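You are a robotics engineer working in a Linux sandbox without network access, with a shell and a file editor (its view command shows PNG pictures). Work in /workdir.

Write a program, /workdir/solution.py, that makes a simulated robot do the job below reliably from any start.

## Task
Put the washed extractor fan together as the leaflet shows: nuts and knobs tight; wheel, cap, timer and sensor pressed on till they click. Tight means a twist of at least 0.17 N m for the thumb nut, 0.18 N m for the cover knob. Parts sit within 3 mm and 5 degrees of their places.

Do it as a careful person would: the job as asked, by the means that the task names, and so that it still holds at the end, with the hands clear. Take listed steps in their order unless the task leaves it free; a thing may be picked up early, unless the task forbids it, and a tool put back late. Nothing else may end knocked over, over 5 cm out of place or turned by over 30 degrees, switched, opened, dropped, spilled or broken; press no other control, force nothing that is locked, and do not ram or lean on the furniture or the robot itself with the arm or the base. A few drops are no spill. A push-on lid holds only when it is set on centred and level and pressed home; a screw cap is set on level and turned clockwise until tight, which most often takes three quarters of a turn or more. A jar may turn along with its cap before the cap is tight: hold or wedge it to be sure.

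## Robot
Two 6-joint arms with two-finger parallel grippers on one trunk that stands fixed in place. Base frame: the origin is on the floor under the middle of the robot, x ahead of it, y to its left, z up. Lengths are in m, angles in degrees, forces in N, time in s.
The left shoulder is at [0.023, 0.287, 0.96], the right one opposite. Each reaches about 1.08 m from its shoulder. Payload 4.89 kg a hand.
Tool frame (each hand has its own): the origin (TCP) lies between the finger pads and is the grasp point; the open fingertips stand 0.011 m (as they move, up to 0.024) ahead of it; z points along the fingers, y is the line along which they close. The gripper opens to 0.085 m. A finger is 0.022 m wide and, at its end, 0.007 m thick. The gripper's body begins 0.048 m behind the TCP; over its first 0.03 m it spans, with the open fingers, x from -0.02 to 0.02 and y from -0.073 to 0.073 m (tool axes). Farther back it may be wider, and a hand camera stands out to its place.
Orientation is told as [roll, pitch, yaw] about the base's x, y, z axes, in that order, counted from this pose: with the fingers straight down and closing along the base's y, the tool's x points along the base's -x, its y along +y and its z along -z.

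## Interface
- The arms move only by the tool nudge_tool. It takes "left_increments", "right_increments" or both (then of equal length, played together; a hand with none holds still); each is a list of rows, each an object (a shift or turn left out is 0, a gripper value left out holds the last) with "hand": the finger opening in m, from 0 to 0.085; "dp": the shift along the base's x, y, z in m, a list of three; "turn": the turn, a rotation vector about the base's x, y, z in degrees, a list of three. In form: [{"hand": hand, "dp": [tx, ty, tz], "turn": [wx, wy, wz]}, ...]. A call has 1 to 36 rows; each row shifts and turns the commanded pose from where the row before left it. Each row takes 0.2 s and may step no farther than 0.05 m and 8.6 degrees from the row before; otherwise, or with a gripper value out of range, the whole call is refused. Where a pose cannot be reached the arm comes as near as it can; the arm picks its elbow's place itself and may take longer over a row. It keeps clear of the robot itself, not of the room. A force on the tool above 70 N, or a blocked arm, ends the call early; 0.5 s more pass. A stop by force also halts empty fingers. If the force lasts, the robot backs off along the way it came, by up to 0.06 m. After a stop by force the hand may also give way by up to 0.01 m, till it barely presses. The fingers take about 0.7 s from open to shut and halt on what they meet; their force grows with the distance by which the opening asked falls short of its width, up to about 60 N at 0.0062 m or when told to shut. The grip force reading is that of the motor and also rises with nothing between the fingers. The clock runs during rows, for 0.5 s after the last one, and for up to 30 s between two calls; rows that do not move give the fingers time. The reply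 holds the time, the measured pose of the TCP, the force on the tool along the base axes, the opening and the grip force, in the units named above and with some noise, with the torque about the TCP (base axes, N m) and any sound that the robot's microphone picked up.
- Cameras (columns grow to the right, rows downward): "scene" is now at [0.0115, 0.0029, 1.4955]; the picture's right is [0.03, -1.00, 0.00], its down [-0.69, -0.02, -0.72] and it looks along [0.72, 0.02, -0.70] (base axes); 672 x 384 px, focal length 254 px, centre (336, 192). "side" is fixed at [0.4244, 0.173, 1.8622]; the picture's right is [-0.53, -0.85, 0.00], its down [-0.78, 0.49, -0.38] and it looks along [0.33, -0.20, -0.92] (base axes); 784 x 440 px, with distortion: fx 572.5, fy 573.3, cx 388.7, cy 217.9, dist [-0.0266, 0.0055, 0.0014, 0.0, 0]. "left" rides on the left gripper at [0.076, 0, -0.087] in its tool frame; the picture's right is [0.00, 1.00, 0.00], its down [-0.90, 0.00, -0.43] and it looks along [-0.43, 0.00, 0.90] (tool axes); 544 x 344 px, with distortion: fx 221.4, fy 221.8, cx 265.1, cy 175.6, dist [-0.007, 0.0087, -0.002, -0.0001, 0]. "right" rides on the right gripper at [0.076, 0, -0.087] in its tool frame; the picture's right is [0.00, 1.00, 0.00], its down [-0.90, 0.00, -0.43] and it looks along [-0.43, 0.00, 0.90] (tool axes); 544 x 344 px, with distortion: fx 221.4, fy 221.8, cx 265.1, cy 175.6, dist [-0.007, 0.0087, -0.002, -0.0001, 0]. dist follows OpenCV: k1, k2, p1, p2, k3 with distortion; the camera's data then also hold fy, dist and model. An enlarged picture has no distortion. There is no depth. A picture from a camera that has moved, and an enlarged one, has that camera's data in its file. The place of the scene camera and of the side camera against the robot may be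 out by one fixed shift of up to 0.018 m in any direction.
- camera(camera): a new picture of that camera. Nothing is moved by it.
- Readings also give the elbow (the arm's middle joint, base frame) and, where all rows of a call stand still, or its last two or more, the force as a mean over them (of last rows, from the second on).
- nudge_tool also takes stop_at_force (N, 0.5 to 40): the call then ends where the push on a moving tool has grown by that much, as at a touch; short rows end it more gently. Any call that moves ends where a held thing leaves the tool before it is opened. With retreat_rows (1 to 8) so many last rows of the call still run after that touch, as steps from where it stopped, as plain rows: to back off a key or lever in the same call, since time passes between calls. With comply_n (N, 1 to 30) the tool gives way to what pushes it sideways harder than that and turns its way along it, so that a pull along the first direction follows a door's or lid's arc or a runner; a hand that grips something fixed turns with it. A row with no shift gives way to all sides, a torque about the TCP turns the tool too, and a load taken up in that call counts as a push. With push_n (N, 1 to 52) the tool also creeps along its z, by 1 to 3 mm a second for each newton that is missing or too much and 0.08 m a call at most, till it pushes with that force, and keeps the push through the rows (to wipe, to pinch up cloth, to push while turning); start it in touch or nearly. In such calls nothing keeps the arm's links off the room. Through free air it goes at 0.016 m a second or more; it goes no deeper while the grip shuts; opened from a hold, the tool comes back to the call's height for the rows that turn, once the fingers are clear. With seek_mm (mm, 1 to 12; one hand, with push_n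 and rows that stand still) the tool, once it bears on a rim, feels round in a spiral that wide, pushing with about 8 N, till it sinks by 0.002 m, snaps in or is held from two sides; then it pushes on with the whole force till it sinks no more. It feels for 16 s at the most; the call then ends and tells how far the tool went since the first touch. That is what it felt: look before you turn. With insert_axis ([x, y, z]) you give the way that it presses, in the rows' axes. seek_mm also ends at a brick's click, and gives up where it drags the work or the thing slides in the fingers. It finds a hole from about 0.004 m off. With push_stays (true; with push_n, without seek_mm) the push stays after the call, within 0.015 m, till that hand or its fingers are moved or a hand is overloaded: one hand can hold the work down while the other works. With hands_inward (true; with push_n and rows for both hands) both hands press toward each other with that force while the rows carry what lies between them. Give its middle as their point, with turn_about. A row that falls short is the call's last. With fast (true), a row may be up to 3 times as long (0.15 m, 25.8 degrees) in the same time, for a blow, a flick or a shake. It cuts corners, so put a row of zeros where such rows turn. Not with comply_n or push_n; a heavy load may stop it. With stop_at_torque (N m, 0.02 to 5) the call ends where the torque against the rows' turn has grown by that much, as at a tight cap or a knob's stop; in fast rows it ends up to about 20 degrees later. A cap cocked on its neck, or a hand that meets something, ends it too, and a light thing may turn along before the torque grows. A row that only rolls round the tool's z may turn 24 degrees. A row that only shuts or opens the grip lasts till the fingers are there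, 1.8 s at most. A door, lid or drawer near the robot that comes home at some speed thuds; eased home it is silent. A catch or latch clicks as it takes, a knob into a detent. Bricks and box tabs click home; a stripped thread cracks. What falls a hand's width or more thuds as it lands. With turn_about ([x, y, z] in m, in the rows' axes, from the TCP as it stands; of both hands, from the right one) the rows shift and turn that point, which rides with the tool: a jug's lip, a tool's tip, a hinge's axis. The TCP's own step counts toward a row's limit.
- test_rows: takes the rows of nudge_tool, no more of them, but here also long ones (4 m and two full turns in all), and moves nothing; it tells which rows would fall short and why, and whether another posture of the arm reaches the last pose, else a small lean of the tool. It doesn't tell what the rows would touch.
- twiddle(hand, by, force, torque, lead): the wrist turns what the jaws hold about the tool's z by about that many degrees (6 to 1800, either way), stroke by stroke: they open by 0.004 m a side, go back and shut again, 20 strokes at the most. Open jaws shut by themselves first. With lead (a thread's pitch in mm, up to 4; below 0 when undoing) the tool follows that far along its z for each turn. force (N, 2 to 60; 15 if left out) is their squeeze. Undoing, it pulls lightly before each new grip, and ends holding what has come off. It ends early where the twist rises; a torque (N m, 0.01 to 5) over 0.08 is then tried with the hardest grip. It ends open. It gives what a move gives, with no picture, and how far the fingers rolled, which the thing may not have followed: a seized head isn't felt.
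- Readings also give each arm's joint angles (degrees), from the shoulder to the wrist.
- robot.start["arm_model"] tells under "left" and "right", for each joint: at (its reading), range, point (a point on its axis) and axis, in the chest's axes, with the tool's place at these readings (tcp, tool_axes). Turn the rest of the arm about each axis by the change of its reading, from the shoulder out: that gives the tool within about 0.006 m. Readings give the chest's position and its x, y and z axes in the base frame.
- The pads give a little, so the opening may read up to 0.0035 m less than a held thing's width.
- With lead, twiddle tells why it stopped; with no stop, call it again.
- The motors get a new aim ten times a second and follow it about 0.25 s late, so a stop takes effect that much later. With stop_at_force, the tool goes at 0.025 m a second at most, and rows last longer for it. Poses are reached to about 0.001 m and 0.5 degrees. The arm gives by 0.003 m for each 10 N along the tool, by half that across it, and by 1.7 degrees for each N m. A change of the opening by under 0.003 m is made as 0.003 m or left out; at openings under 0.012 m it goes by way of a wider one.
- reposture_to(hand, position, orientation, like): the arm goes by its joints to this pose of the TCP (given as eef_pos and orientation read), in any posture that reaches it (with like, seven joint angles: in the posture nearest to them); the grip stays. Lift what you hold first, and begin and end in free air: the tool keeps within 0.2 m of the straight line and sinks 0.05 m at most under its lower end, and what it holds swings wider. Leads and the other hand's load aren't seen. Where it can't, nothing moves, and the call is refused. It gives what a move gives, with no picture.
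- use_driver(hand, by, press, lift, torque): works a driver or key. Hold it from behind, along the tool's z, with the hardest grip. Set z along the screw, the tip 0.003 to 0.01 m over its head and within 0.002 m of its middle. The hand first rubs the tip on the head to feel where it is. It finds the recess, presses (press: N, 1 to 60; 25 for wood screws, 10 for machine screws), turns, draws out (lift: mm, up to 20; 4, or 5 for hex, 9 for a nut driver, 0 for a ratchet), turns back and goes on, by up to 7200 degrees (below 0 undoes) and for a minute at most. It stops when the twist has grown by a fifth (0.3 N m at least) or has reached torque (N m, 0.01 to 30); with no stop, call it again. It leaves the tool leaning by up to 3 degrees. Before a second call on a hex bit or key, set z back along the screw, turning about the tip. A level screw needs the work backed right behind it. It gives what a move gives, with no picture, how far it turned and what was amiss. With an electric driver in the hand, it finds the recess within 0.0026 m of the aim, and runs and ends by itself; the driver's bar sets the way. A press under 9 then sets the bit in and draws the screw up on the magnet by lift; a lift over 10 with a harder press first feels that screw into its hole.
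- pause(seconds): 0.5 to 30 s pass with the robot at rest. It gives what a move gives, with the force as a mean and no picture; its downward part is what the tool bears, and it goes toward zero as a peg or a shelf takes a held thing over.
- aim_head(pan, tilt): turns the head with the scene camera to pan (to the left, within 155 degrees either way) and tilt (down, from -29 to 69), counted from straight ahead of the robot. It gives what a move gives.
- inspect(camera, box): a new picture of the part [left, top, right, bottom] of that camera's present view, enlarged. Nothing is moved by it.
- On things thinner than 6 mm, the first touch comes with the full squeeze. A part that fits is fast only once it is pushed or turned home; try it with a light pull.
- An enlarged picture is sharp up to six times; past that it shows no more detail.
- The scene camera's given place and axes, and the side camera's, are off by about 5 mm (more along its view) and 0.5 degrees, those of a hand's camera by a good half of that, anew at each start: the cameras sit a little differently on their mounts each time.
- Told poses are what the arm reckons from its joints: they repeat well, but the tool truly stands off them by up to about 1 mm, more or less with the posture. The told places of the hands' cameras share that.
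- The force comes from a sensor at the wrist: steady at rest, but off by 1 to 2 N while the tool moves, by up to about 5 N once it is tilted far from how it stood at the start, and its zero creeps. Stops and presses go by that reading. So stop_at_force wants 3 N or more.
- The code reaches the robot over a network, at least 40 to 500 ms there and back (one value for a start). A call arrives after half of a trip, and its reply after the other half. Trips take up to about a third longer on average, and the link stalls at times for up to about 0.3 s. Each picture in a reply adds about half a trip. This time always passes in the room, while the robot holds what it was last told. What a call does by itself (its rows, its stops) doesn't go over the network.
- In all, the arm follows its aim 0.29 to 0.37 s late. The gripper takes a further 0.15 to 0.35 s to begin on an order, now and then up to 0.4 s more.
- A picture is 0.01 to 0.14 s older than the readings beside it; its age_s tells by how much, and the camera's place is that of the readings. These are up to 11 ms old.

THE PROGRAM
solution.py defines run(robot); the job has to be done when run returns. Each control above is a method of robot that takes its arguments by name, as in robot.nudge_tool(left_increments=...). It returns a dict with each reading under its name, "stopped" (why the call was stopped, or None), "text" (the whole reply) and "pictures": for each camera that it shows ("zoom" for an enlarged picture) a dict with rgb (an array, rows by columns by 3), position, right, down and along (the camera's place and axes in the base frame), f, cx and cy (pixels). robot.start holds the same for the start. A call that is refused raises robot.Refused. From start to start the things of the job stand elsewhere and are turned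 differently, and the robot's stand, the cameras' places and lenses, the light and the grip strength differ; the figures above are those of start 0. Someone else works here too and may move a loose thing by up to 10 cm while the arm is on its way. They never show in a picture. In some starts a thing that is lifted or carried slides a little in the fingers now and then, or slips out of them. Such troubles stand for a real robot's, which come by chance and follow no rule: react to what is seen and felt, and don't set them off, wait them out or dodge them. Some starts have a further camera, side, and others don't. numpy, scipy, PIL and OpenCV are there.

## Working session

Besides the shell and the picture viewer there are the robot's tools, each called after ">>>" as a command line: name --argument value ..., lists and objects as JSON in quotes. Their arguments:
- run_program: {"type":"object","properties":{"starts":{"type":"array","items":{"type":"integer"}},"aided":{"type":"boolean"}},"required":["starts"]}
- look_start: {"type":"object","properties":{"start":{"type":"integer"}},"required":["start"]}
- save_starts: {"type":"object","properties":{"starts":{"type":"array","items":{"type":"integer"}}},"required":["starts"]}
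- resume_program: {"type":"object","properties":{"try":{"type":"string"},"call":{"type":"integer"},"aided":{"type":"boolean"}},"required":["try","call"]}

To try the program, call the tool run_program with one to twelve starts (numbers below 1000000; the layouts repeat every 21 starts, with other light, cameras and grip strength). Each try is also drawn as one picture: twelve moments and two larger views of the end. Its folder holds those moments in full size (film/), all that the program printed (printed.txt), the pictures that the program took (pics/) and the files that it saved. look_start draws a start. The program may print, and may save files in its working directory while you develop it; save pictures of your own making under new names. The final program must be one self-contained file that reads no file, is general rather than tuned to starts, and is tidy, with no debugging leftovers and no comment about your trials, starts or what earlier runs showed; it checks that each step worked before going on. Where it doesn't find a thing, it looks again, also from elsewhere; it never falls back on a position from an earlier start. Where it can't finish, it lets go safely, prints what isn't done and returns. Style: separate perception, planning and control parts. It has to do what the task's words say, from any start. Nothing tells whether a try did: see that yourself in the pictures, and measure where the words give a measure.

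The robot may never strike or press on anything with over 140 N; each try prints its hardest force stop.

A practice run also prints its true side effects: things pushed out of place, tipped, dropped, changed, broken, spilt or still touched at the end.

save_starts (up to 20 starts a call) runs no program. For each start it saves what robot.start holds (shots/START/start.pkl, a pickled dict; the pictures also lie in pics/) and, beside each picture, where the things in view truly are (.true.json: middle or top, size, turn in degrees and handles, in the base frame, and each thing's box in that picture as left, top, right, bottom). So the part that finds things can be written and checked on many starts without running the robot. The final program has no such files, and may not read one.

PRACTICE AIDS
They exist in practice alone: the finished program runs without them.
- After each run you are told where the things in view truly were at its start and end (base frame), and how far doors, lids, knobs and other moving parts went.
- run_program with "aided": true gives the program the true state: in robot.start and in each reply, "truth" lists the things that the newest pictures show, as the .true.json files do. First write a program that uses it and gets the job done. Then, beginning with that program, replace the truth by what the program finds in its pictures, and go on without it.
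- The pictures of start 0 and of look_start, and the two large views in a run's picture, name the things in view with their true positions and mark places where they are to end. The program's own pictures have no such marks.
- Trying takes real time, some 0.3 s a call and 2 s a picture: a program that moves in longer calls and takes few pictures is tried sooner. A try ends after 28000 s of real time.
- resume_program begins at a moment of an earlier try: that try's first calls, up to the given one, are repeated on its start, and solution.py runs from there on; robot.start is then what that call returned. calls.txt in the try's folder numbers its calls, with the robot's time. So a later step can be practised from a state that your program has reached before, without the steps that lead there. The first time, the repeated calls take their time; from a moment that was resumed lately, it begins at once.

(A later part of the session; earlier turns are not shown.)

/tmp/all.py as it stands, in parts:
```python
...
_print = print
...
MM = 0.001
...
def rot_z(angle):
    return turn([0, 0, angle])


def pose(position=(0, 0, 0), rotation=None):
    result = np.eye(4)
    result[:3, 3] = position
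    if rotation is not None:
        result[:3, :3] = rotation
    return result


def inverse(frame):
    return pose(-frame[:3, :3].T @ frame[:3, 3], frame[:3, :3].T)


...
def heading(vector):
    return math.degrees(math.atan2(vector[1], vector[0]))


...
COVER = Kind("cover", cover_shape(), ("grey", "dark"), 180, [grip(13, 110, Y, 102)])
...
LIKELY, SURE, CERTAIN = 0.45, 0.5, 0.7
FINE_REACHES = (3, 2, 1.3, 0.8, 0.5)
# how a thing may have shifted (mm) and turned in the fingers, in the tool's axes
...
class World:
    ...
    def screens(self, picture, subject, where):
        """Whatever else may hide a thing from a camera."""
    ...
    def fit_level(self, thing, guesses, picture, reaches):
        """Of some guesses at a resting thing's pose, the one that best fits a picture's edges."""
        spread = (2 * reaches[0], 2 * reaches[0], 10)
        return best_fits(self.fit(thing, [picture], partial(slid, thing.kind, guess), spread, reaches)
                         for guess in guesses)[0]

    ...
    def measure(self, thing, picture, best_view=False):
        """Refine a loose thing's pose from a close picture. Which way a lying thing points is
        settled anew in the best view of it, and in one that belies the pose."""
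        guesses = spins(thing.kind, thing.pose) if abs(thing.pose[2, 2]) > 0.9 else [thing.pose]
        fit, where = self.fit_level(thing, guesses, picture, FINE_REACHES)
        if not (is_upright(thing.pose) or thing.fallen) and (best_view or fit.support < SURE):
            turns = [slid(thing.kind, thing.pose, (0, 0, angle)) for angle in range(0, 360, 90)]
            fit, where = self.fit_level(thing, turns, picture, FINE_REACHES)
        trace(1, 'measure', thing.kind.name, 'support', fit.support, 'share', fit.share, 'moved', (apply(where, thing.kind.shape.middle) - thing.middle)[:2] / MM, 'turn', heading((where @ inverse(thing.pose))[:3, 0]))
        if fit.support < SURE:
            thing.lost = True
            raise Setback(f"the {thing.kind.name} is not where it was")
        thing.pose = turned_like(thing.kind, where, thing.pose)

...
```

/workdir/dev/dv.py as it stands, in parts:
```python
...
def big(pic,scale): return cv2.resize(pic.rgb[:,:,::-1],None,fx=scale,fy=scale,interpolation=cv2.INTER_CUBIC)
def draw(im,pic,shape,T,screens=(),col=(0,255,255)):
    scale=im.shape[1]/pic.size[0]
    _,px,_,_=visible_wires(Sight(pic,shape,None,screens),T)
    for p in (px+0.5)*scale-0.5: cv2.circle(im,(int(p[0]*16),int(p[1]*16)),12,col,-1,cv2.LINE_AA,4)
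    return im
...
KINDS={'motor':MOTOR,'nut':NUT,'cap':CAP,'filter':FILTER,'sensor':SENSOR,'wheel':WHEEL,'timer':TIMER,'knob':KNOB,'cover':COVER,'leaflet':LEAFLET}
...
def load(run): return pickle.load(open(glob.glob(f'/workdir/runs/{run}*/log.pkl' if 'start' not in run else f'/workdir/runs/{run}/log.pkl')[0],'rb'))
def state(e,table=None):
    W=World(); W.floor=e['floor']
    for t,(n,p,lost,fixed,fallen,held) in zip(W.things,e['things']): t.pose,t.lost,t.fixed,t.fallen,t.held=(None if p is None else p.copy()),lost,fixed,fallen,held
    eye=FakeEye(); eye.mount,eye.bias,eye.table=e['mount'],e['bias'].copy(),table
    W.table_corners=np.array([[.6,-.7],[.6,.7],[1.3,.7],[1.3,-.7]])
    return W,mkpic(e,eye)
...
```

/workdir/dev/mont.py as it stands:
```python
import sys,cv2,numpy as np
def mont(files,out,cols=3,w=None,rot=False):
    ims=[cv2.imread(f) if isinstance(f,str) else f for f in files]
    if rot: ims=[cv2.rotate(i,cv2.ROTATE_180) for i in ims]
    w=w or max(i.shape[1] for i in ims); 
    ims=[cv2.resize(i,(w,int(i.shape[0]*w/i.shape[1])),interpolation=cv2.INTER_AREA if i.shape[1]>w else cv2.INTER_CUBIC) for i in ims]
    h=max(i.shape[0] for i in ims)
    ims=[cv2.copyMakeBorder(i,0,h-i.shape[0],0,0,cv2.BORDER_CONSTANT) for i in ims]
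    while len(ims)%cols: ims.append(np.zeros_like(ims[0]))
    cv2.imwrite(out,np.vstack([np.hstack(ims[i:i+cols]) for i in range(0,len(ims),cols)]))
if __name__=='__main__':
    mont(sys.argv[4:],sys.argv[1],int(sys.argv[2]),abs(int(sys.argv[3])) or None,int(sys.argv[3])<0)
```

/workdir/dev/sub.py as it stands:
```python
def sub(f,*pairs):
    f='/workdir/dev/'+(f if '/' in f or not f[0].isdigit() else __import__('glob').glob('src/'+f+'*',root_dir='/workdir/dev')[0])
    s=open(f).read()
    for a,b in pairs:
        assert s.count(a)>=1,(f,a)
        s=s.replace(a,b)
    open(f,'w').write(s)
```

```bash
cd /workdir/dev && cat > cov2.py <<'EOF'
from dv import *
import dv
out=pickle.load(open('/tmp/cov.pkl','rb'))
ims=[]
for d,eb,ec,eh,en,rest in out:
    if not any(d.endswith(k) for k in ('034_start71','035_start75','038_start213','038_start301')): continue
    W,p=state(eb); t=[t for t in eb['truth'] if t['name']=='fan cover'][0]
    c=W.things[1]
    dv._print(d, 'before', (c.pose[:2,3]-t['centre'][:2])*1000, heading(c.pose[:3,0]), t['yaw'])
    W2,_=state(ec)
    im=big(p,1); draw(im,p,COVER.shape,inverse(p.camera)@W2.things[1].pose,W.screens(p,c,c.pose)); ims.append(im)
    dv._print(im.shape)
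h=max(i.shape[0] for i in ims); w=max(i.shape[1] for i in ims)
ims=[np.pad(i,((0,h-i.shape[0]),(0,w-i.shape[1]),(0,0))) for i in ims]
cv2.imwrite('/tmp/v.png',np.vstack([np.hstack(ims[:2]),np.hstack(ims[2:])]))
EOF
python cov2.py
```

```text
/workdir/runs/034_start71 before [-0.635 -4.584] 89.35865161593104 89.0
(346, 544, 3)
/workdir/runs/035_start75 before [0.721 4.   ] 100.75037512509246 -80.0
(346, 544, 3)
/workdir/runs/038_start213 before [ 2.992 -4.475] 134.31911892153101 134.0
(346, 544, 3)
/workdir/runs/038_start301 before [-4.445  0.801] 2.4182216383182564 -177.0
(346, 544, 3)
```

View /tmp/v.png

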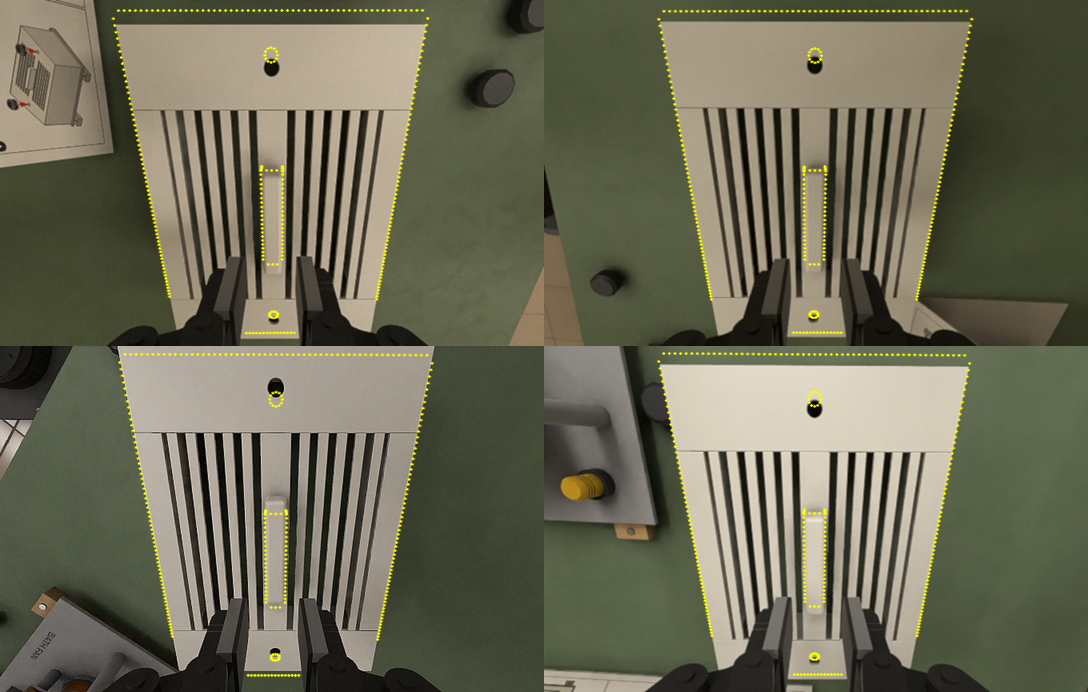

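```bash
cd /workdir/dev && cat > cov3.py <<'EOF'
from dv import *
import dv
np.set_printoptions(precision=1)
out=pickle.load(open('/tmp/cov.pkl','rb'))
for d,eb,ec,eh,en,rest in out:
    W,p=state(eb); t=[t for t in eb['truth'] if t['name']=='fan cover'][0]
    c=W.things[1]; R=rot_z(-t['yaw'])[:2,:2]
    line=[os.path.basename(d), R@(c.pose[:2,3]-t['centre'][:2])*1000]
    for reaches in (FINE_REACHES,(7,4.5)+FINE_REACHES,(10,7,4.5)+FINE_REACHES):
        fit,where=W.fit_level(c,[c.pose],p,reaches)
        line+=[R@(where[:2,3]-t['centre'][:2])*1000,round(fit.support,2),round(fit.evidence)]
    dv._print(*line)
EOF
python cov3.py
```

```text
033_start15 [1.9 1.2] [ 0.5 -0.3] 0.85 126 [ 0.5 -0.3] 0.85 126 [ 0.5 -0.3] 0.85 127
033_start27 [ 0.2 -2.6] [-0.4 -0.1] 0.86 126 [-0.4 -0.1] 0.85 126 [-0.4 -0.1] 0.86 126
033_start3 [-0.2  1.1] [-0.4 -1.1] 0.9 138 [-0.4 -1.1] 0.9 138 [-0.4 -1.1] 0.91 139
033_start31 [ 0.8 -0.5] [-1.3  0.6] 0.86 130 [-1.3  0.6] 0.86 130 [-1.3  0.6] 0.86 130
033_start33 [-1.9 -2.9] [ 0.4 -0.1] 0.87 130 [ 0.4 -0.1] 0.87 130 [ 0.4 -0.1] 0.87 130
033_start35 [-0.3  0.7] [-0.2  0.3] 0.84 123 [-0.2  0.3] 0.84 123 [-0.2  0.3] 0.84 122
033_start37 [-0.5  2.4] [ 0.2 -0.1] 0.84 124 [ 0.2 -0.1] 0.84 125 [ 0.2 -0.1] 0.84 124
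033_start39 [-0.  -1.2] [0.8 0.5] 0.89 138 [0.8 0.5] 0.89 138 [0.8 0.5] 0.89 138
033_start40 [-2.6 -2.7] [-0.1  0.8] 0.69 80 [0.6 0.8] 0.78 106 [1.1 0.8] 0.87 130
033_start46 [-3.4  0. ] [-0.   0.5] 0.89 138 [-0.   0.5] 0.89 138 [-0.   0.5] 0.89 138
033_start55 [2.9 0.2] [0.1 0.2] 0.73 65 [0.1 0.2] 0.73 65 [0.1 0.2] 0.73 65
033_start59 [ 2.1 -0.5] [-1.2 -0.7] 0.82 81 [-1.4 -0.7] 0.82 81 [-1.2 -0.7] 0.81 80
034_start63 [-0.2  1. ] [0.  1.3] 0.68 78 [0.  1.3] 0.68 79 [0.  1.3] 0.68 79
034_start64 [0.1 1. ] [-0.3  0.4] 0.81 117 [-0.3  0.4] 0.81 117 [-0.3  0.4] 0.81 117
034_start65 [ 1.2 -0.1] [-0.2 -0.5] 0.85 124 [-0.2 -0.5] 0.85 124 [-0.2 -0.5] 0.85 124
034_start66 [-0.6 -0.4] [-0.5 -0.4] 0.89 138 [-0.5 -0.4] 0.89 138 [-0.5 -0.4] 0.89 138
034_start67 [-3.7 -0.2] [-0.3  0.9] 0.79 94 [-0.2  0.9] 0.81 109 [-0.2  0.9] 0.81 108
034_start68 [ 0.7 -1. ] [0.8 1.1] 0.85 125 [0.8 1.1] 0.85 124 [0.8 1.1] 0.85 124
034_start69 [1.2 0.5] [-1.7  0.7] 0.84 86 [-1.7  0.7] 0.84 86 [-1.7  0.7] 0.84 87
034_start70 [3.5 1.7] [ 2.  -0.4] 0.62 61 [-0.4 -0.3] 0.87 128 [-0.4 -0.3] 0.87 128
034_start71 [-4.6  0.6] [-5.2 -0. ] 0.63 63 [0.7 0. ] 0.9 138 [0.7 0. ] 0.9 138
034_start72 [-0.6 -0.3] [-0.2  0.4] 0.89 138 [-0.2  0.4] 0.89 138 [-0.2  0.4] 0.89 138
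034_start73 [0.6 0.6] [-0.1  0.4] 0.77 102 [-0.1  0.4] 0.77 102 [-0.1  0.4] 0.77 102
034_start74 [ 1.4 -2.6] [-0.2  0.2] 0.92 147 [-0.2  0.2] 0.92 147 [-0.2  0.2] 0.92 147
035_start75 [-3.8  1.4] [-4.5  0.6] 0.62 63 [-0.1  0.7] 0.89 137 [-0.1  0.7] 0.9 138
035_start76 [ 0.4 -1. ] [ 0.5 -0.4] 0.85 122 [ 0.5 -0.4] 0.85 122 [ 0.5 -0.4] 0.85 122
035_start78 [-2.4 -1.9] [ 0.4 -0.4] 0.83 120 [ 0.4 -0.4] 0.83 120 [ 0.4 -0.4] 0.83 120
035_start79 [-0.8 -0.8] [-0.4 -0.3] 0.83 120 [-0.4 -0.3] 0.83 119 [-0.4 -0.3] 0.83 119
035_start80 [-3.5 -0.1] [0.3 0.1] 0.82 97 [0.4 0.1] 0.84 99 [0.4 0.1] 0.84 99
035_start81 [ 0.8 -0.9] [ 0.9 -1. ] 0.85 129 [ 0.9 -1. ] 0.85 129 [ 0.9 -1. ] 0.85 129
035_start82 [-1.4 -3.4] [ 0.7 -0. ] 0.88 131 [ 0.7 -0. ] 0.88 131 [ 0.7 -0. ] 0.88 131
035_start84 [-1.4  2.7] [ 0.7 -0.1] 0.82 118 [ 0.7 -0.1] 0.82 118 [ 0.7 -0.1] 0.82 118
035_start85 [ 0.5 -0.2] [0.  0.4] 0.84 124 [0.  0.4] 0.84 123 [0.  0.4] 0.84 123
035_start86 [-1.2 -1.8] [-0.4 -0.5] 0.86 126 [-0.4 -0.5] 0.85 126 [-0.4 -0.5] 0.85 126
035_start88 [ 0.2 -0.7] [ 0.3 -0.8] 0.85 113 [ 0.3 -0.8] 0.85 112 [ 0.3 -0.8] 0.85 112
036_start201 [-0.8  0.8] [-0.1  0.2] 0.89 134 [-0.1  0.2] 0.89 134 [-0.1  0.2] 0.89 134
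036_start202 [-0.7  1.7] [-0.4 -0.2] 0.88 134 [-0.3 -0.2] 0.87 132 [-0.3 -0.2] 0.87 133
036_start204 [-0.9 -1.5] [ 0.2 -0.6] 0.86 129 [ 0.2 -0.6] 0.86 130 [ 0.3 -0.6] 0.87 131
036_start205 [3.4 1.1] [0.1 0.1] 0.86 127 [0.1 0.1] 0.86 127 [0.1 0.1] 0.86 127
036_start206 [ 0.1 -1. ] [ 0.1 -0.4] 0.81 115 [ 0.1 -0.4] 0.81 114 [ 0.1 -0.4] 0.81 114
036_start207 [0.2 1.1] [0.4 0.4] 0.77 104 [0.4 0.4] 0.77 104 [0.4 0.4] 0.77 104
036_start208 [-0.4 -1.6] [0.7 0.2] 0.87 130 [0.7 0.2] 0.87 130 [0.7 0.2] 0.87 130
036_start210 [ 4.6 -0.9] [ 1.1 -0.1] 0.83 105 [ 1.  -0.1] 0.82 104 [ 1.  -0.1] 0.83 107
036_start77 [-0.6 -1. ] [1.1 0.5] 0.82 117 [1.  0.5] 0.82 116 [1.  0.5] 0.82 116
036_start98 [-1.  -0.4] [ 1.4 -0.7] 0.88 132 [ 1.4 -0.7] 0.88 132 [ 1.4 -0.7] 0.88 132
038_start200 [2.7 1.5] [ 0.3 -0.8] 0.86 131 [ 0.3 -0.8] 0.86 131 [ 0.3 -0.8] 0.86 131
038_start203 [ 0.1 -0.2] [-0.5  1. ] 0.9 139 [-0.5  1. ] 0.9 140 [-0.5  1. ] 0.9 140
038_start211 [-0.2 -0.7] [-0.4 -0.1] 0.87 131 [-0.4 -0.1] 0.87 131 [-0.4 -0.1] 0.87 132
038_start212 [-0.8  3.6] [-0.1 -0.1] 0.84 123 [-0.1 -0.1] 0.84 123 [-0.1 -0.1] 0.84 123
038_start213 [-5.3  1. ] [-5.7 -0.8] 0.6 56 [-0.9 -0.7] 0.87 106 [-0.9 -0.7] 0.87 106
038_start214 [-0.3 -0.7] [-0.3 -0.3] 0.81 94 [-0.3 -0.3] 0.82 95 [-0.3 -0.3] 0.82 95
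038_start215 [ 2.2 -1.2] [-0.2  0.9] 0.85 127 [-0.2  0.9] 0.85 127 [-0.2  0.9] 0.86 128
038_start216 [-0.9 -3.3] [-0.6 -0.9] 0.88 135 [-0.6 -0.9] 0.88 135 [-0.6 -0.9] 0.89 136
038_start218 [ 4.7 -0.5] [ 0.7 -0.6] 0.77 76 [ 0.5 -0.6] 0.78 77 [ 0.5 -0.6] 0.78 77
038_start219 [-0.1  0.9] [-0.7  0.2] 0.79 109 [-0.7  0.2] 0.79 109 [-0.7  0.2] 0.79 110
038_start301 [ 4.4 -1. ] [ 4.5 -0.3] 0.52 34 [-0.2 -0.2] 0.82 114 [-0.2 -0.2] 0.82 114
038_start309 [-0.4 -0.4] [-0.3 -0.3] 0.88 136 [-0.3 -0.3] 0.88 135 [-0.3 -0.3] 0.88 135
```

```bash
cd /workdir/dev && cp -r src src_038 && python - <<'EOF'
from sub import sub
sub('40',('''        fit, where = self.fit_level(thing, guesses, picture, FINE_REACHES)
        if not (is_upright''','''        wide = [reach for reach in WIDE_REACHES if best_view and reach * MM < thing.kind.shape.radius / 14]
        fit, where = self.fit_level(thing, guesses, picture, (*wide, *FINE_REACHES))
        if not (is_upright'''),
('FINE_REACHES = (3, 2, 1.3, 0.8, 0.5)','WIDE_REACHES, FINE_REACHES = (10, 7, 4.5), (3, 2, 1.3, 0.8, 0.5)'),
('''        """Refine a loose thing's pose from a close picture. Which way a lying thing points is
        settled anew in the best view of it, and in one that belies the pose."""''',
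'''        """Refine a loose thing's pose from a close picture. In the best view of it, a large thing's edges
        are sought farther afield; there, and in a view that belies the pose, which way it points is settled anew."""'''))
EOF
python - <<'EOF'
from dv import *
import dv
for n,k in KINDS.items(): dv._print(n, k.shape.radius/MM/14)
EOF
```

```text
motor 3.9936173567126754
nut 1.003190064804496
cap 0.7726181304565692
filter 2.8338334892681964
sensor 1.3330378073852098
wheel 3.4787987605388344
timer 1.9974473505870805
knob 1.1823532398033463
cover 10.75256554578146
leaflet 19.015601811273235
```

```bash
cd /workdir/dev && python final.py /workdir/solution.py && cp /workdir/solution.py final_039.py && cp -r src src_039 && wc -l /workdir/solution.py && python -m pyflakes /workdir/solution.py; grep -n "trace\|pickle\|open(" /workdir/solution.py | head; awk 'length>125' /workdir/solution.py | wc -l
```

```text
2309 lines
used once: ['run']
debug words: ['time.']
2308 /workdir/solution.py
0
python3.13: No module named pyflakes
```

>>> run_program --starts '[311,312,313,314,315,316,317,318,319,320,321,322]' --aided false

```text
start 311: the program ran to its end; ended at 1400 s after 472 calls; force stops 0; side effects: none; picture: runs/039_start311/film.png
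truly, at the start (base frame, m): fan motor middle [0.933, 0.017, 0.784], turned 86.0 degrees; filter cassette middle [0.599, -0.233, 0.765], turned 38.0 degrees; fan cover middle [0.774, 0.297, 0.798], turned 94.0 degrees; thumb nut middle [0.871, -0.285, 0.746], turned -156.0 degrees; thumb nut middle [0.884, -0.204, 0.746], turned 140.0 degrees; blower wheel middle [0.738, -0.21, 0.756], turned -25.0 degrees; shaft cap middle [0.669, -0.006, 0.746], turned 151.0 degrees; timer module middle [0.691, -0.442, 0.753], turned 111.0 degrees; humidity sensor middle [0.799, -0.33, 0.749], turned 12.0 degrees; cover knob middle [0.638, 0.306, 0.75], turned -139.0 degrees; cover knob middle [0.607, 0.156, 0.75], turned -50.0 degrees
truly, at the end (base frame, m): fan motor middle [0.765, 0.016, 0.808], turned 90.0 degrees; filter cassette middle [0.727, -0.052, 0.789], turned 90.0 degrees; fan cover middle [0.764, 0.0, 0.822], turned 90.0 degrees; thumb nut middle [0.723, 0.016, 0.803], turned -167.0 degrees; thumb nut middle [0.807, 0.016, 0.803], turned 134.0 degrees; blower wheel middle [0.765, 0.016, 0.829], turned 5.0 degrees; shaft cap middle [0.765, 0.016, 0.851], turned -179.0 degrees; timer module middle [0.815, -0.06, 0.781], turned -90.0 degrees; humidity sensor middle [0.817, 0.078, 0.781], turned -104.0 degrees; cover knob middle [0.765, -0.092, 0.873], turned 161.0 degrees; cover knob middle [0.765, 0.092, 0.873], turned -62.0 degrees
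motor: seated
thumb nut: tight at 0.38 N m
thumb nut: tight at 0.44 N m
wheel: clicked
cap: clicked
sensor: clicked
timer: clicked
filter: seated
cover: seated
knob: tight at 0.47 N m
knob: tight at 0.39 N m

start 312: the program ran to its end; ended at 1499 s after 460 calls; force stops 0; side effects: none; picture: runs/039_start312/film.png
truly, at the start (base frame, m): fan motor middle [0.75, -0.116, 0.784], turned -74.0 degrees; filter cassette middle [0.644, -0.069, 0.765], turned 85.0 degrees; fan cover middle [0.804, 0.478, 0.798], turned -5.0 degrees; thumb nut middle [0.671, -0.349, 0.746], turned -70.0 degrees; thumb nut middle [0.77, -0.046, 0.746], turned 100.0 degrees; blower wheel middle [0.968, 0.077, 0.756], turned -111.0 degrees; shaft cap middle [0.883, -0.278, 0.746], turned -142.0 degrees; timer module middle [0.905, -0.208, 0.753], turned 34.0 degrees; humidity sensor middle [0.632, -0.254, 0.749], turned -152.0 degrees; cover knob middle [0.63, 0.083, 0.75], turned 161.0 degrees; cover knob middle [0.668, 0.277, 0.75], turned -83.0 degrees
truly, at the end (base frame, m): fan motor middle [0.765, 0.115, 0.808], turned -90.0 degrees; filter cassette middle [0.727, 0.048, 0.789], turned 90.0 degrees; fan cover middle [0.765, 0.1, 0.822], turned -90.0 degrees; thumb nut middle [0.723, 0.116, 0.803], turned -70.0 degrees; thumb nut middle [0.807, 0.116, 0.803], turned 30.0 degrees; blower wheel middle [0.765, 0.115, 0.829], turned -92.0 degrees; shaft cap middle [0.765, 0.115, 0.851], turned -112.0 degrees; timer module middle [0.815, 0.04, 0.781], turned -90.0 degrees; humidity sensor middle [0.817, 0.178, 0.781], turned 75.0 degrees; cover knob middle [0.765, 0.008, 0.873], turned 134.0 degrees; cover knob middle [0.765, 0.192, 0.873],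 turned -110.0 degrees
motor: seated
thumb nut: tight at 0.41 N m
thumb nut: tight at 0.44 N m
wheel: clicked
cap: clicked
sensor: clicked
timer: clicked
filter: seated
cover: seated
knob: tight at 0.48 N m
knob: tight at 0.46 N m

start 313: the program ran to its end; ended at 1422 s after 440 calls; force stops 0; side effects: none; picture: runs/039_start313/film.png
truly, at the start (base frame, m): fan motor middle [0.895, -0.093, 0.784], turned -24.0 degrees; filter cassette middle [0.61, -0.133, 0.765], turned 177.0 degrees; fan cover middle [0.775, 0.416, 0.798], turned -91.0 degrees; thumb nut middle [0.747, -0.234, 0.746], turned -123.0 degrees; thumb nut middle [0.669, -0.061, 0.746], turned -32.0 degrees; blower wheel middle [0.908, -0.294, 0.756], turned 164.0 degrees; shaft cap middle [0.626, -0.364, 0.746], turned 68.0 degrees; timer module middle [0.624, 0.009, 0.753], turned 53.0 degrees; humidity sensor middle [0.616, -0.218, 0.749], turned 6.0 degrees; cover knob middle [0.645, 0.078, 0.75], turned 144.0 degrees; cover knob middle [0.617, 0.136, 0.75], turned -60.0 degrees
truly, at the end (base frame, m): fan motor middle [0.764, 0.116, 0.808], turned -90.0 degrees; filter cassette middle [0.727, 0.048, 0.789], turned -90.0 degrees; fan cover middle [0.764, 0.1, 0.822], turned 90.0 degrees; thumb nut middle [0.723, 0.116, 0.803], turned -147.0 degrees; thumb nut middle [0.807, 0.116, 0.803], turned -41.0 degrees; blower wheel middle [0.764, 0.116, 0.829], turned -166.0 degrees; shaft cap middle [0.764, 0.116, 0.851], turned 112.0 degrees; timer module middle [0.815, 0.04, 0.781], turned -90.0 degrees; humidity sensor middle [0.817, 0.178, 0.781], turned -76.0 degrees; cover knob middle [0.765, 0.008, 0.873], turned 131.0 degrees; cover knob middle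 [0.765, 0.192, 0.873], turned -56.0 degrees
motor: seated
thumb nut: tight at 0.45 N m
thumb nut: tight at 0.36 N m
wheel: clicked
cap: clicked
sensor: clicked
timer: clicked
filter: seated
cover: seated
knob: tight at 0.36 N m
knob: tight at 0.50 N m

start 314: the program ran to its end; ended at 1417 s after 458 calls; force stops 0; side effects: none; picture: runs/039_start314/film.png
truly, at the start (base frame, m): fan motor middle [0.668, -0.19, 0.784], turned 76.0 degrees; filter cassette middle [0.594, -0.384, 0.765], turned 170.0 degrees; fan cover middle [0.87, 0.163, 0.798], turned -178.0 degrees; thumb nut middle [0.749, -0.291, 0.746], turned -113.0 degrees; thumb nut middle [0.643, -0.365, 0.746], turned 17.0 degrees; blower wheel middle [0.939, -0.396, 0.756], turned -69.0 degrees; shaft cap middle [0.7, -0.411, 0.746], turned 86.0 degrees; timer module middle [0.658, 0.145, 0.753], turned -41.0 degrees; humidity sensor middle [0.801, -0.332, 0.749], turned 83.0 degrees; cover knob middle [0.667, 0.302, 0.75], turned 17.0 degrees; cover knob middle [0.719, 0.333, 0.75], turned -10.0 degrees
truly, at the end (base frame, m): fan motor middle [0.765, -0.034, 0.808], turned 90.0 degrees; filter cassette middle [0.728, -0.101, 0.789], turned -90.0 degrees; fan cover middle [0.765, -0.049, 0.822], turned 90.0 degrees; thumb nut middle [0.807, -0.034, 0.803], turned -107.0 degrees; thumb nut middle [0.723, -0.034, 0.803], turned -8.0 degrees; blower wheel middle [0.765, -0.034, 0.829], turned -55.0 degrees; shaft cap middle [0.765, -0.034, 0.851], turned 116.0 degrees; timer module middle [0.815, -0.11, 0.781], turned 90.0 degrees; humidity sensor middle [0.817, 0.028, 0.781], turned -28.0 degrees; cover knob middle [0.765, 0.042, 0.873], turned -16.0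 degrees; cover knob middle [0.765, -0.142, 0.873], turned -73.0 degrees
motor: seated
thumb nut: tight at 0.37 N m
thumb nut: tight at 0.42 N m
wheel: clicked
cap: clicked
sensor: clicked
timer: clicked
filter: seated
cover: seated
knob: tight at 0.45 N m
knob: tight at 0.48 N m

start 315: the program ran to its end; ended at 1364 s after 457 calls; force stops 0; side effects: none; picture: runs/039_start315/film.png
truly, at the start (base frame, m): fan motor middle [0.851, -0.19, 0.784], turned -162.0 degrees; filter cassette middle [0.786, -0.395, 0.765], turned -123.0 degrees; fan cover middle [0.875, 0.325, 0.798], turned 43.0 degrees; thumb nut middle [0.777, -0.188, 0.746], turned 57.0 degrees; thumb nut middle [0.909, -0.283, 0.746], turned -103.0 degrees; blower wheel middle [0.651, -0.225, 0.756], turned 5.0 degrees; shaft cap middle [0.809, -0.313, 0.746], turned -147.0 degrees; timer module middle [0.662, -0.13, 0.753], turned 66.0 degrees; humidity sensor middle [0.669, -0.359, 0.749], turned 5.0 degrees; cover knob middle [0.688, 0.341, 0.75], turned -52.0 degrees; cover knob middle [0.703, 0.245, 0.75], turned 160.0 degrees
truly, at the end (base frame, m): fan motor middle [0.815, 0.015, 0.808], turned -90.0 degrees; filter cassette middle [0.777, -0.052, 0.789], turned -90.0 degrees; fan cover middle [0.815, 0.001, 0.822], turned -90.0 degrees; thumb nut middle [0.857, 0.016, 0.803], turned 42.0 degrees; thumb nut middle [0.773, 0.016, 0.803], turned -128.0 degrees; blower wheel middle [0.815, 0.015, 0.829], turned 34.0 degrees; shaft cap middle [0.815, 0.015, 0.851], turned -178.0 degrees; timer module middle [0.865, -0.06, 0.781], turned 90.0 degrees; humidity sensor middle [0.867, 0.078, 0.781], turned -119.0 degrees; cover knob middle [0.815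, -0.092, 0.873], turned -95.0 degrees; cover knob middle [0.815, 0.092, 0.873], turned 133.0 degrees
motor: seated
thumb nut: tight at 0.35 N m
thumb nut: tight at 0.39 N m
wheel: clicked
Trying again: the cap is not where it was
cap: clicked
sensor: clicked
timer: clicked
filter: seated
cover: seated
knob: tight at 0.56 N m
knob: tight at 0.45 N m

start 316: the program ran to its end; ended at 1824 s after 616 calls; force stops 0; side effects: none; picture: runs/039_start316/film.png
truly, at the start (base frame, m): fan motor middle [0.948, 0.047, 0.784], turned -117.0 degrees; filter cassette middle [0.683, -0.37, 0.765], turned 132.0 degrees; fan cover middle [0.847, 0.339, 0.798], turned -25.0 degrees; thumb nut middle [0.668, 0.207, 0.746], turned 142.0 degrees; thumb nut middle [0.87, -0.114, 0.746], turned -167.0 degrees; blower wheel middle [0.81, -0.319, 0.756], turned -163.0 degrees; shaft cap middle [0.858, -0.16, 0.746], turned -10.0 degrees; timer module middle [0.727, -0.133, 0.753], turned 127.0 degrees; humidity sensor middle [0.668, 0.092, 0.749], turned -133.0 degrees; cover knob middle [0.637, 0.295, 0.75], turned 157.0 degrees; cover knob middle [0.673, 0.399, 0.75], turned -2.0 degrees
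truly, at the end (base frame, m): fan motor middle [0.815, 0.065, 0.808], turned -90.0 degrees; filter cassette middle [0.777, -0.002, 0.789], turned -90.0 degrees; fan cover middle [0.814, 0.049, 0.822], turned -90.0 degrees; thumb nut middle [0.773, 0.066, 0.803], turned 98.0 degrees; thumb nut middle [0.857, 0.066, 0.803], turned -152.0 degrees; blower wheel middle [0.815, 0.065, 0.829], turned -132.0 degrees; shaft cap middle [0.815, 0.065, 0.851], turned -113.0 degrees; timer module middle [0.865, -0.01, 0.781], turned 90.0 degrees; humidity sensor middle [0.867, 0.128, 0.781], turned 165.0 degrees; cover knob middle [0.815, 0.142, 0.873], turned 138.0 degrees; cover knob middle [0.815, -0.042, 0.873], turned -75.0 degrees
motor: seated
thumb nut: tight at 0.38 N m
thumb nut: tight at 0.45 N m
wheel: clicked
Trying again: the cap has shifted in the fingers
Trying again: the cap does not go into its seat
cap: clicked
sensor: clicked
timer: clicked
filter: seated
cover: seated
knob: tight at 0.49 N m
knob: tight at 0.48 N m

start 317: the program ran to its end; ended at 1361 s after 464 calls; force stops 0; side effects: none; picture: runs/039_start317/film.png
truly, at the start (base frame, m): fan motor middle [0.769, -0.154, 0.784], turned -31.0 degrees; filter cassette middle [0.679, -0.157, 0.765], turned -148.0 degrees; fan cover middle [0.843, 0.292, 0.798], turned -171.0 degrees; thumb nut middle [0.623, -0.209, 0.746], turned 51.0 degrees; thumb nut middle [0.855, -0.15, 0.746], turned 41.0 degrees; blower wheel middle [0.899, -0.285, 0.756], turned -18.0 degrees; shaft cap middle [0.658, -0.1, 0.746], turned -152.0 degrees; timer module middle [0.634, 0.031, 0.753], turned 165.0 degrees; humidity sensor middle [0.642, -0.38, 0.749], turned -166.0 degrees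; cover knob middle [0.635, 0.218, 0.75], turned -166.0 degrees; cover knob middle [0.642, 0.315, 0.75], turned -82.0 degrees
truly, at the end (base frame, m): fan motor middle [0.765, 0.067, 0.808], turned -90.0 degrees; filter cassette middle [0.727, -0.002, 0.789], turned -90.0 degrees; fan cover middle [0.765, 0.05, 0.822], turned 90.0 degrees; thumb nut middle [0.723, 0.066, 0.803], turned 50.0 degrees; thumb nut middle [0.807, 0.066, 0.803], turned 59.0 degrees; blower wheel middle [0.765, 0.067, 0.829], turned 12.0 degrees; shaft cap middle [0.765, 0.067, 0.851], turned -122.0 degrees; timer module middle [0.815, -0.01, 0.781], turned -90.0 degrees; humidity sensor middle [0.817, 0.128, 0.781], turned 30.0 degrees; cover knob middle [0.765, 0.142, 0.873], turned 168.0 degrees; cover knob middle [0.765, -0.042, 0.873], turned -129.0 degrees
motor: seated
thumb nut: tight at 0.37 N m
thumb nut: tight at 0.39 N m
wheel: clicked
cap: clicked
sensor: clicked
timer: clicked
filter: seated
cover: seated
knob: tight at 0.56 N m
knob: tight at 0.46 N m

start 318: the program ran to its end; ended at 1294 s after 463 calls; force stops 0; side effects: none; picture: runs/039_start318/film.png
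truly, at the start (base frame, m): fan motor middle [0.939, -0.2, 0.784], turned 68.0 degrees; filter cassette middle [0.745, -0.253, 0.765], turned -126.0 degrees; fan cover middle [0.779, 0.287, 0.798], turned 134.0 degrees; thumb nut middle [0.93, -0.395, 0.746], turned -75.0 degrees; thumb nut middle [0.629, -0.279, 0.746], turned -5.0 degrees; blower wheel middle [0.931, -0.052, 0.756], turned 155.0 degrees; shaft cap middle [0.652, -0.497, 0.746], turned 90.0 degrees; timer module middle [0.74, -0.326, 0.753], turned 161.0 degrees; humidity sensor middle [0.658, -0.084, 0.749], turned 0.0 degrees; cover knob middle [0.624, -0.035, 0.75], turned 137.0 degrees; cover knob middle [0.603, 0.306, 0.75], turned -24.0 degrees
truly, at the end (base frame, m): fan motor middle [0.764, -0.034, 0.808], turned 89.0 degrees; filter cassette middle [0.728, -0.102, 0.789], turned -90.0 degrees; fan cover middle [0.765, -0.049, 0.822], turned 90.0 degrees; thumb nut middle [0.723, -0.034, 0.803], turned -95.0 degrees; thumb nut middle [0.807, -0.034, 0.803], turned -19.0 degrees; blower wheel middle [0.764, -0.034, 0.829], turned 139.0 degrees; shaft cap middle [0.764, -0.034, 0.851], turned -135.0 degrees; timer module middle [0.815, -0.11, 0.781], turned -90.0 degrees; humidity sensor middle [0.817, 0.028, 0.781], turned -164.0 degrees; cover knob middle [0.765, 0.042, 0.873], turned 132.0 degrees; cover knob middle [0.765, -0.142, 0.873], turned -84.0 degrees
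motor: seated
thumb nut: tight at 0.37 N m
thumb nut: tight at 0.44 N m
wheel: clicked
cap: clicked
sensor: clicked
timer: clicked
filter: seated
cover: seated
knob: tight at 0.53 N m
knob: tight at 0.45 N m

start 319: the program ran to its end; ended at 1439 s after 468 calls; force stops 0; side effects: none; picture: runs/039_start319/film.png
truly, at the start (base frame, m): fan motor middle [0.735, -0.402, 0.784], turned 133.0 degrees; filter cassette middle [0.827, -0.109, 0.765], turned -42.0 degrees; fan cover middle [0.909, 0.293, 0.798], turned 167.0 degrees; thumb nut middle [0.894, -0.33, 0.746], turned -148.0 degrees; thumb nut middle [0.718, -0.287, 0.746], turned 129.0 degrees; blower wheel middle [0.924, -0.215, 0.756], turned 143.0 degrees; shaft cap middle [0.739, -0.103, 0.746], turned 120.0 degrees; timer module middle [0.676, 0.063, 0.753], turned 50.0 degrees; humidity sensor middle [1.012, -0.064, 0.749], turned -67.0 degrees; cover knob middle [0.695, 0.297, 0.75], turned 101.0 degrees; cover knob middle [0.689, 0.236, 0.75], turned -39.0 degrees
truly, at the end (base frame, m): fan motor middle [0.816, 0.066, 0.808], turned 90.0 degrees; filter cassette middle [0.777, -0.002, 0.789], turned 89.0 degrees; fan cover middle [0.814, 0.051, 0.822], turned 90.0 degrees; thumb nut middle [0.773, 0.066, 0.803], turned -128.0 degrees; thumb nut middle [0.857, 0.066, 0.803], turned 146.0 degrees; blower wheel middle [0.816, 0.066, 0.829], turned 173.0 degrees; shaft cap middle [0.816, 0.066, 0.851], turned 135.0 degrees; timer module middle [0.865, -0.01, 0.781], turned -90.0 degrees; humidity sensor middle [0.867, 0.128, 0.781], turned -118.0 degrees; cover knob middle [0.815, -0.042, 0.873], turned 44.0 degrees; cover knob middle [0.815, 0.142,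 0.873], turned -75.0 degrees
motor: seated
thumb nut: tight at 0.39 N m
thumb nut: tight at 0.43 N m
wheel: clicked
cap: clicked
sensor: clicked
timer: clicked
filter: seated
cover: seated
knob: tight at 0.47 N m
knob: tight at 0.47 N m

start 320: the program ran to its end; ended at 1348 s after 515 calls; force stops 0; side effects: none; picture: runs/039_start320/film.png
truly, at the start (base frame, m): fan motor middle [0.895, -0.27, 0.784], turned 20.0 degrees; filter cassette middle [0.812, -0.408, 0.765], turned 11.0 degrees; fan cover middle [0.844, 0.222, 0.798], turned -4.0 degrees; thumb nut middle [0.701, -0.011, 0.746], turned -59.0 degrees; thumb nut middle [0.674, -0.331, 0.746], turned 120.0 degrees; blower wheel middle [0.848, -0.516, 0.756], turned -167.0 degrees; shaft cap middle [0.873, -0.362, 0.746], turned 26.0 degrees; timer module middle [0.811, -0.214, 0.753], turned 143.0 degrees; humidity sensor middle [0.966, -0.094, 0.749], turned -153.0 degrees; cover knob middle [0.682, 0.106, 0.75], turned -33.0 degrees; cover knob middle [0.668, 0.227, 0.75], turned 96.0 degrees
truly, at the end (base frame, m): fan motor middle [0.816, -0.034, 0.808], turned 89.0 degrees; filter cassette middle [0.777, -0.102, 0.789], turned 90.0 degrees; fan cover middle [0.816, -0.05, 0.822], turned -90.0 degrees; thumb nut middle [0.857, -0.034, 0.803], turned -77.0 degrees; thumb nut middle [0.773, -0.034, 0.803], turned 123.0 degrees; blower wheel middle [0.816, -0.034, 0.829], turned -138.0 degrees; shaft cap middle [0.816, -0.034, 0.851], turned 37.0 degrees; timer module middle [0.865, -0.11, 0.781], turned -90.0 degrees; humidity sensor middle [0.867, 0.028, 0.781], turned -77.0 degrees; cover knob middle [0.815, 0.042, 0.873], turned -45.0 degrees; cover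 knob middle [0.815, -0.142, 0.873], turned 30.0 degrees
motor: seated
thumb nut: tight at 0.40 N m
thumb nut: tight at 0.38 N m
wheel: clicked
cap: clicked
sensor: clicked
timer: clicked
filter: seated
Trying again: something slipped from the left hand
cover: seated
knob: tight at 0.62 N m
knob: tight at 0.45 N m

start 321: the program ran to its end; ended at 1421 s after 472 calls; force stops 0; side effects: none; picture: runs/039_start321/film.png
truly, at the start (base frame, m): fan motor middle [0.913, 0.004, 0.784], turned -2.0 degrees; filter cassette middle [0.683, -0.271, 0.765], turned -60.0 degrees; fan cover middle [0.791, 0.294, 0.798], turned 98.0 degrees; thumb nut middle [0.63, 0.029, 0.746], turned -177.0 degrees; thumb nut middle [0.923, -0.079, 0.746], turned 6.0 degrees; blower wheel middle [0.644, -0.149, 0.756], turned 123.0 degrees; shaft cap middle [0.744, -0.179, 0.746], turned 169.0 degrees; timer module middle [0.819, -0.305, 0.753], turned -169.0 degrees; humidity sensor middle [0.622, -0.295, 0.749], turned -74.0 degrees; cover knob middle [0.624, 0.217, 0.75], turned 170.0 degrees; cover knob middle [0.662, 0.377, 0.75], turned -98.0 degrees
truly, at the end (base frame, m): fan motor middle [0.766, 0.016, 0.808], turned 90.0 degrees; filter cassette middle [0.728, -0.052, 0.789], turned 90.0 degrees; fan cover middle [0.765, 0.001, 0.822], turned -90.0 degrees; thumb nut middle [0.723, 0.016, 0.803], turned 172.0 degrees; thumb nut middle [0.807, 0.016, 0.803], turned -14.0 degrees; blower wheel middle [0.766, 0.016, 0.829], turned 139.0 degrees; shaft cap middle [0.766, 0.016, 0.851], turned 70.0 degrees; timer module middle [0.815, -0.06, 0.781], turned -90.0 degrees; humidity sensor middle [0.817, 0.078, 0.781], turned -106.0 degrees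; cover knob middle [0.765, 0.092, 0.873], turned 128.0 degrees; cover knob middle [0.765, -0.092, 0.873], turned -169.0 degrees
motor: seated
thumb nut: tight at 0.47 N m
thumb nut: tight at 0.34 N m
wheel: clicked
cap: clicked
sensor: clicked
timer: clicked
filter: seated
Trying again: the cover is not where it was
cover: seated
knob: tight at 0.45 N m
knob: tight at 0.54 N m

start 322: the program ran to its end; ended at 1292 s after 443 calls; force stops 0; side effects: none; picture: runs/039_start322/film.png
truly, at the start (base frame, m): fan motor middle [0.733, -0.49, 0.784], turned 0.0 degrees; filter cassette middle [0.597, -0.376, 0.765], turned -21.0 degrees; fan cover middle [0.849, 0.216, 0.798], turned -177.0 degrees; thumb nut middle [0.642, -0.205, 0.746], turned -6.0 degrees; thumb nut middle [0.667, -0.262, 0.746], turned -96.0 degrees; blower wheel middle [0.726, -0.359, 0.756], turned -100.0 degrees; shaft cap middle [0.607, -0.146, 0.746], turned -14.0 degrees; timer module middle [0.816, -0.248, 0.753], turned -94.0 degrees; humidity sensor middle [0.883, -0.193, 0.749], turned 97.0 degrees; cover knob middle [0.643, 0.281, 0.75], turned -119.0 degrees; cover knob middle [0.754, 0.087, 0.75], turned 8.0 degrees
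truly, at the end (base frame, m): fan motor middle [0.765, -0.034, 0.808], turned 90.0 degrees; filter cassette middle [0.727, -0.102, 0.789], turned 90.0 degrees; fan cover middle [0.765, -0.05, 0.822], turned 90.0 degrees; thumb nut middle [0.807, -0.034, 0.803], turned -17.0 degrees; thumb nut middle [0.723, -0.034, 0.803], turned -126.0 degrees; blower wheel middle [0.765, -0.034, 0.829], turned -86.0 degrees; shaft cap middle [0.765, -0.034, 0.851], turned -15.0 degrees; timer module middle [0.815, -0.11, 0.781], turned -90.0 degrees; humidity sensor middle [0.817, 0.028, 0.781], turned -59.0 degrees; cover knob middle [0.765, -0.142, 0.873], turned -168.0 degrees; cover knob middle [0.765, 0.042, 0.873], turned 81.0 degrees
motor: seated
thumb nut: tight at 0.30 N m
thumb nut: tight at 0.44 N m
wheel: clicked
cap: clicked
sensor: clicked
timer: clicked
filter: seated
cover: seated
knob: tight at 0.55 N m
knob: tight at 0.50 N m
```

```bash
cd /workdir/dev && cat inner.py; cmp final_039.py /workdir/solution.py && echo same; cmp /workdir/runs/039_start311/solution.py /workdir/solution.py && echo same_as_run; ls /workdir/runs/039_start311/ /workdir/runs/039_start311/film; ls /workdir/runs/039_start311/pics | wc -l
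```

```text
import json,glob,sys,numpy as np,cv2
PL={20:(.765,-.05),6:(.765,0),7:(.765,-.05),8:(.765,.05),9:(.765,.05),10:(.765,0),11:(.765,0),12:(.765,0),13:(.765,.1),14:(.765,-.1),15:(.865,-.1),16:(.765,-.05),17:(.765,0),18:(.765,.1),19:(.765,.1),0:(.815,0)}
PL.update(eval(sys.argv[2]) if len(sys.argv)>2 else {})
tiles=[]
for d in sorted(glob.glob(f'/workdir/runs/{sys.argv[1]}_start*')):
    s=int(d.split('start')[-1]); c=np.array(PL[s%21])
    F=sorted(glob.glob(d+'/pics/*_zoom.json'),key=lambda f:int(f.split('/')[-1].split('_')[0]))
    row=[]
    for off,r in (((.052,.078,.785),.026),((.05,-.06,.79),.034)):
        P=np.r_[c+off[:2],off[2]]; pick=None
        for f in F:
            j=json.load(open(f)); v=P-j['position']; z=v@j['along']
            px=np.array([j['cx']+j['f']*(v@j['right'])/z, j['cy']+j['f']*(v@j['down'])/z])
            if 0<z<.2 and np.abs(px-(272,172)).max()<25 and j['f']>400: pick=(f,px,j['f']*r/z)
        if pick is None: row.append(np.zeros((170,170,3),np.uint8)); continue
        im=cv2.imread(pick[0][:-5]+'.png'); row.append(cv2.resize(cv2.getRectSubPix(im,(int(2*pick[2]),)*2,tuple(map(float,pick[1]))),(170,170),interpolation=cv2.INTER_AREA))
    t=np.hstack(row); cv2.putText(t,str(s),(4,16),0,0.55,(255,255,255),2); tiles.append(t)
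while len(tiles)%4: tiles.append(np.zeros_like(tiles[0]))
cv2.imwrite('/tmp/inner.png',np.vstack([np.hstack(tiles[i:i+4]) for i in range(0,len(tiles),4)]))
same
same_as_run
/workdir/runs/039_start311/:
calls.txt
film
film.png
pics
printed.txt
solution.py

/workdir/runs/039_start311/film:
00_0s.png
01_38s.png
02_89s.png
03_143s.png
04_204s.png
05_306s.png
06_474s.png
07_668s.png
08_871s.png
09_1024s.png
10_1200s.png
11_1400s.png
206
```

View /workdir/runs/039_start320/film.png

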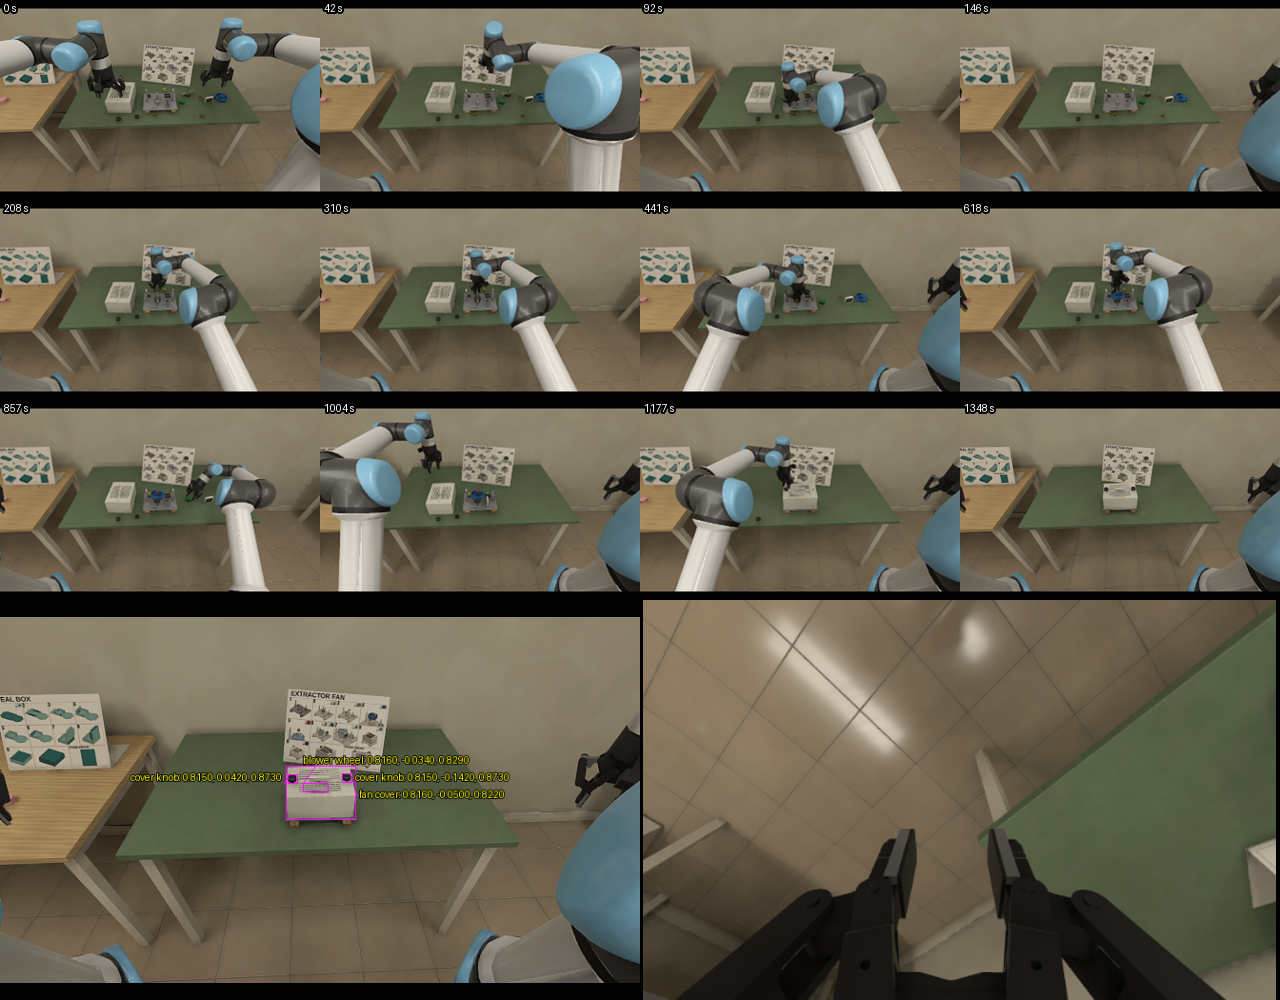

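```bash
cd /workdir/dev && python inner.py 039 "{1:(.815,.05),2:(.765,.05),3:(.765,-.05),4:(.815,.05),5:(.815,-.05)}" && for s in 315 316 320 321; do echo == $s; grep -n -i -E "left the tool|thud|crack|pop" ../runs/039_start$s/calls.txt | cut -c1-260 | head -5; done; head -5 ../runs/039_start320/calls.txt | cut -c1-200
```

```text
== 315
== 316
== 320
== 321
1 4.2 s nudge_tool
2 7.9 s nudge_tool
3 13.3 s nudge_tool
4 13.4 s camera
5 16.3 s nudge_tool
```

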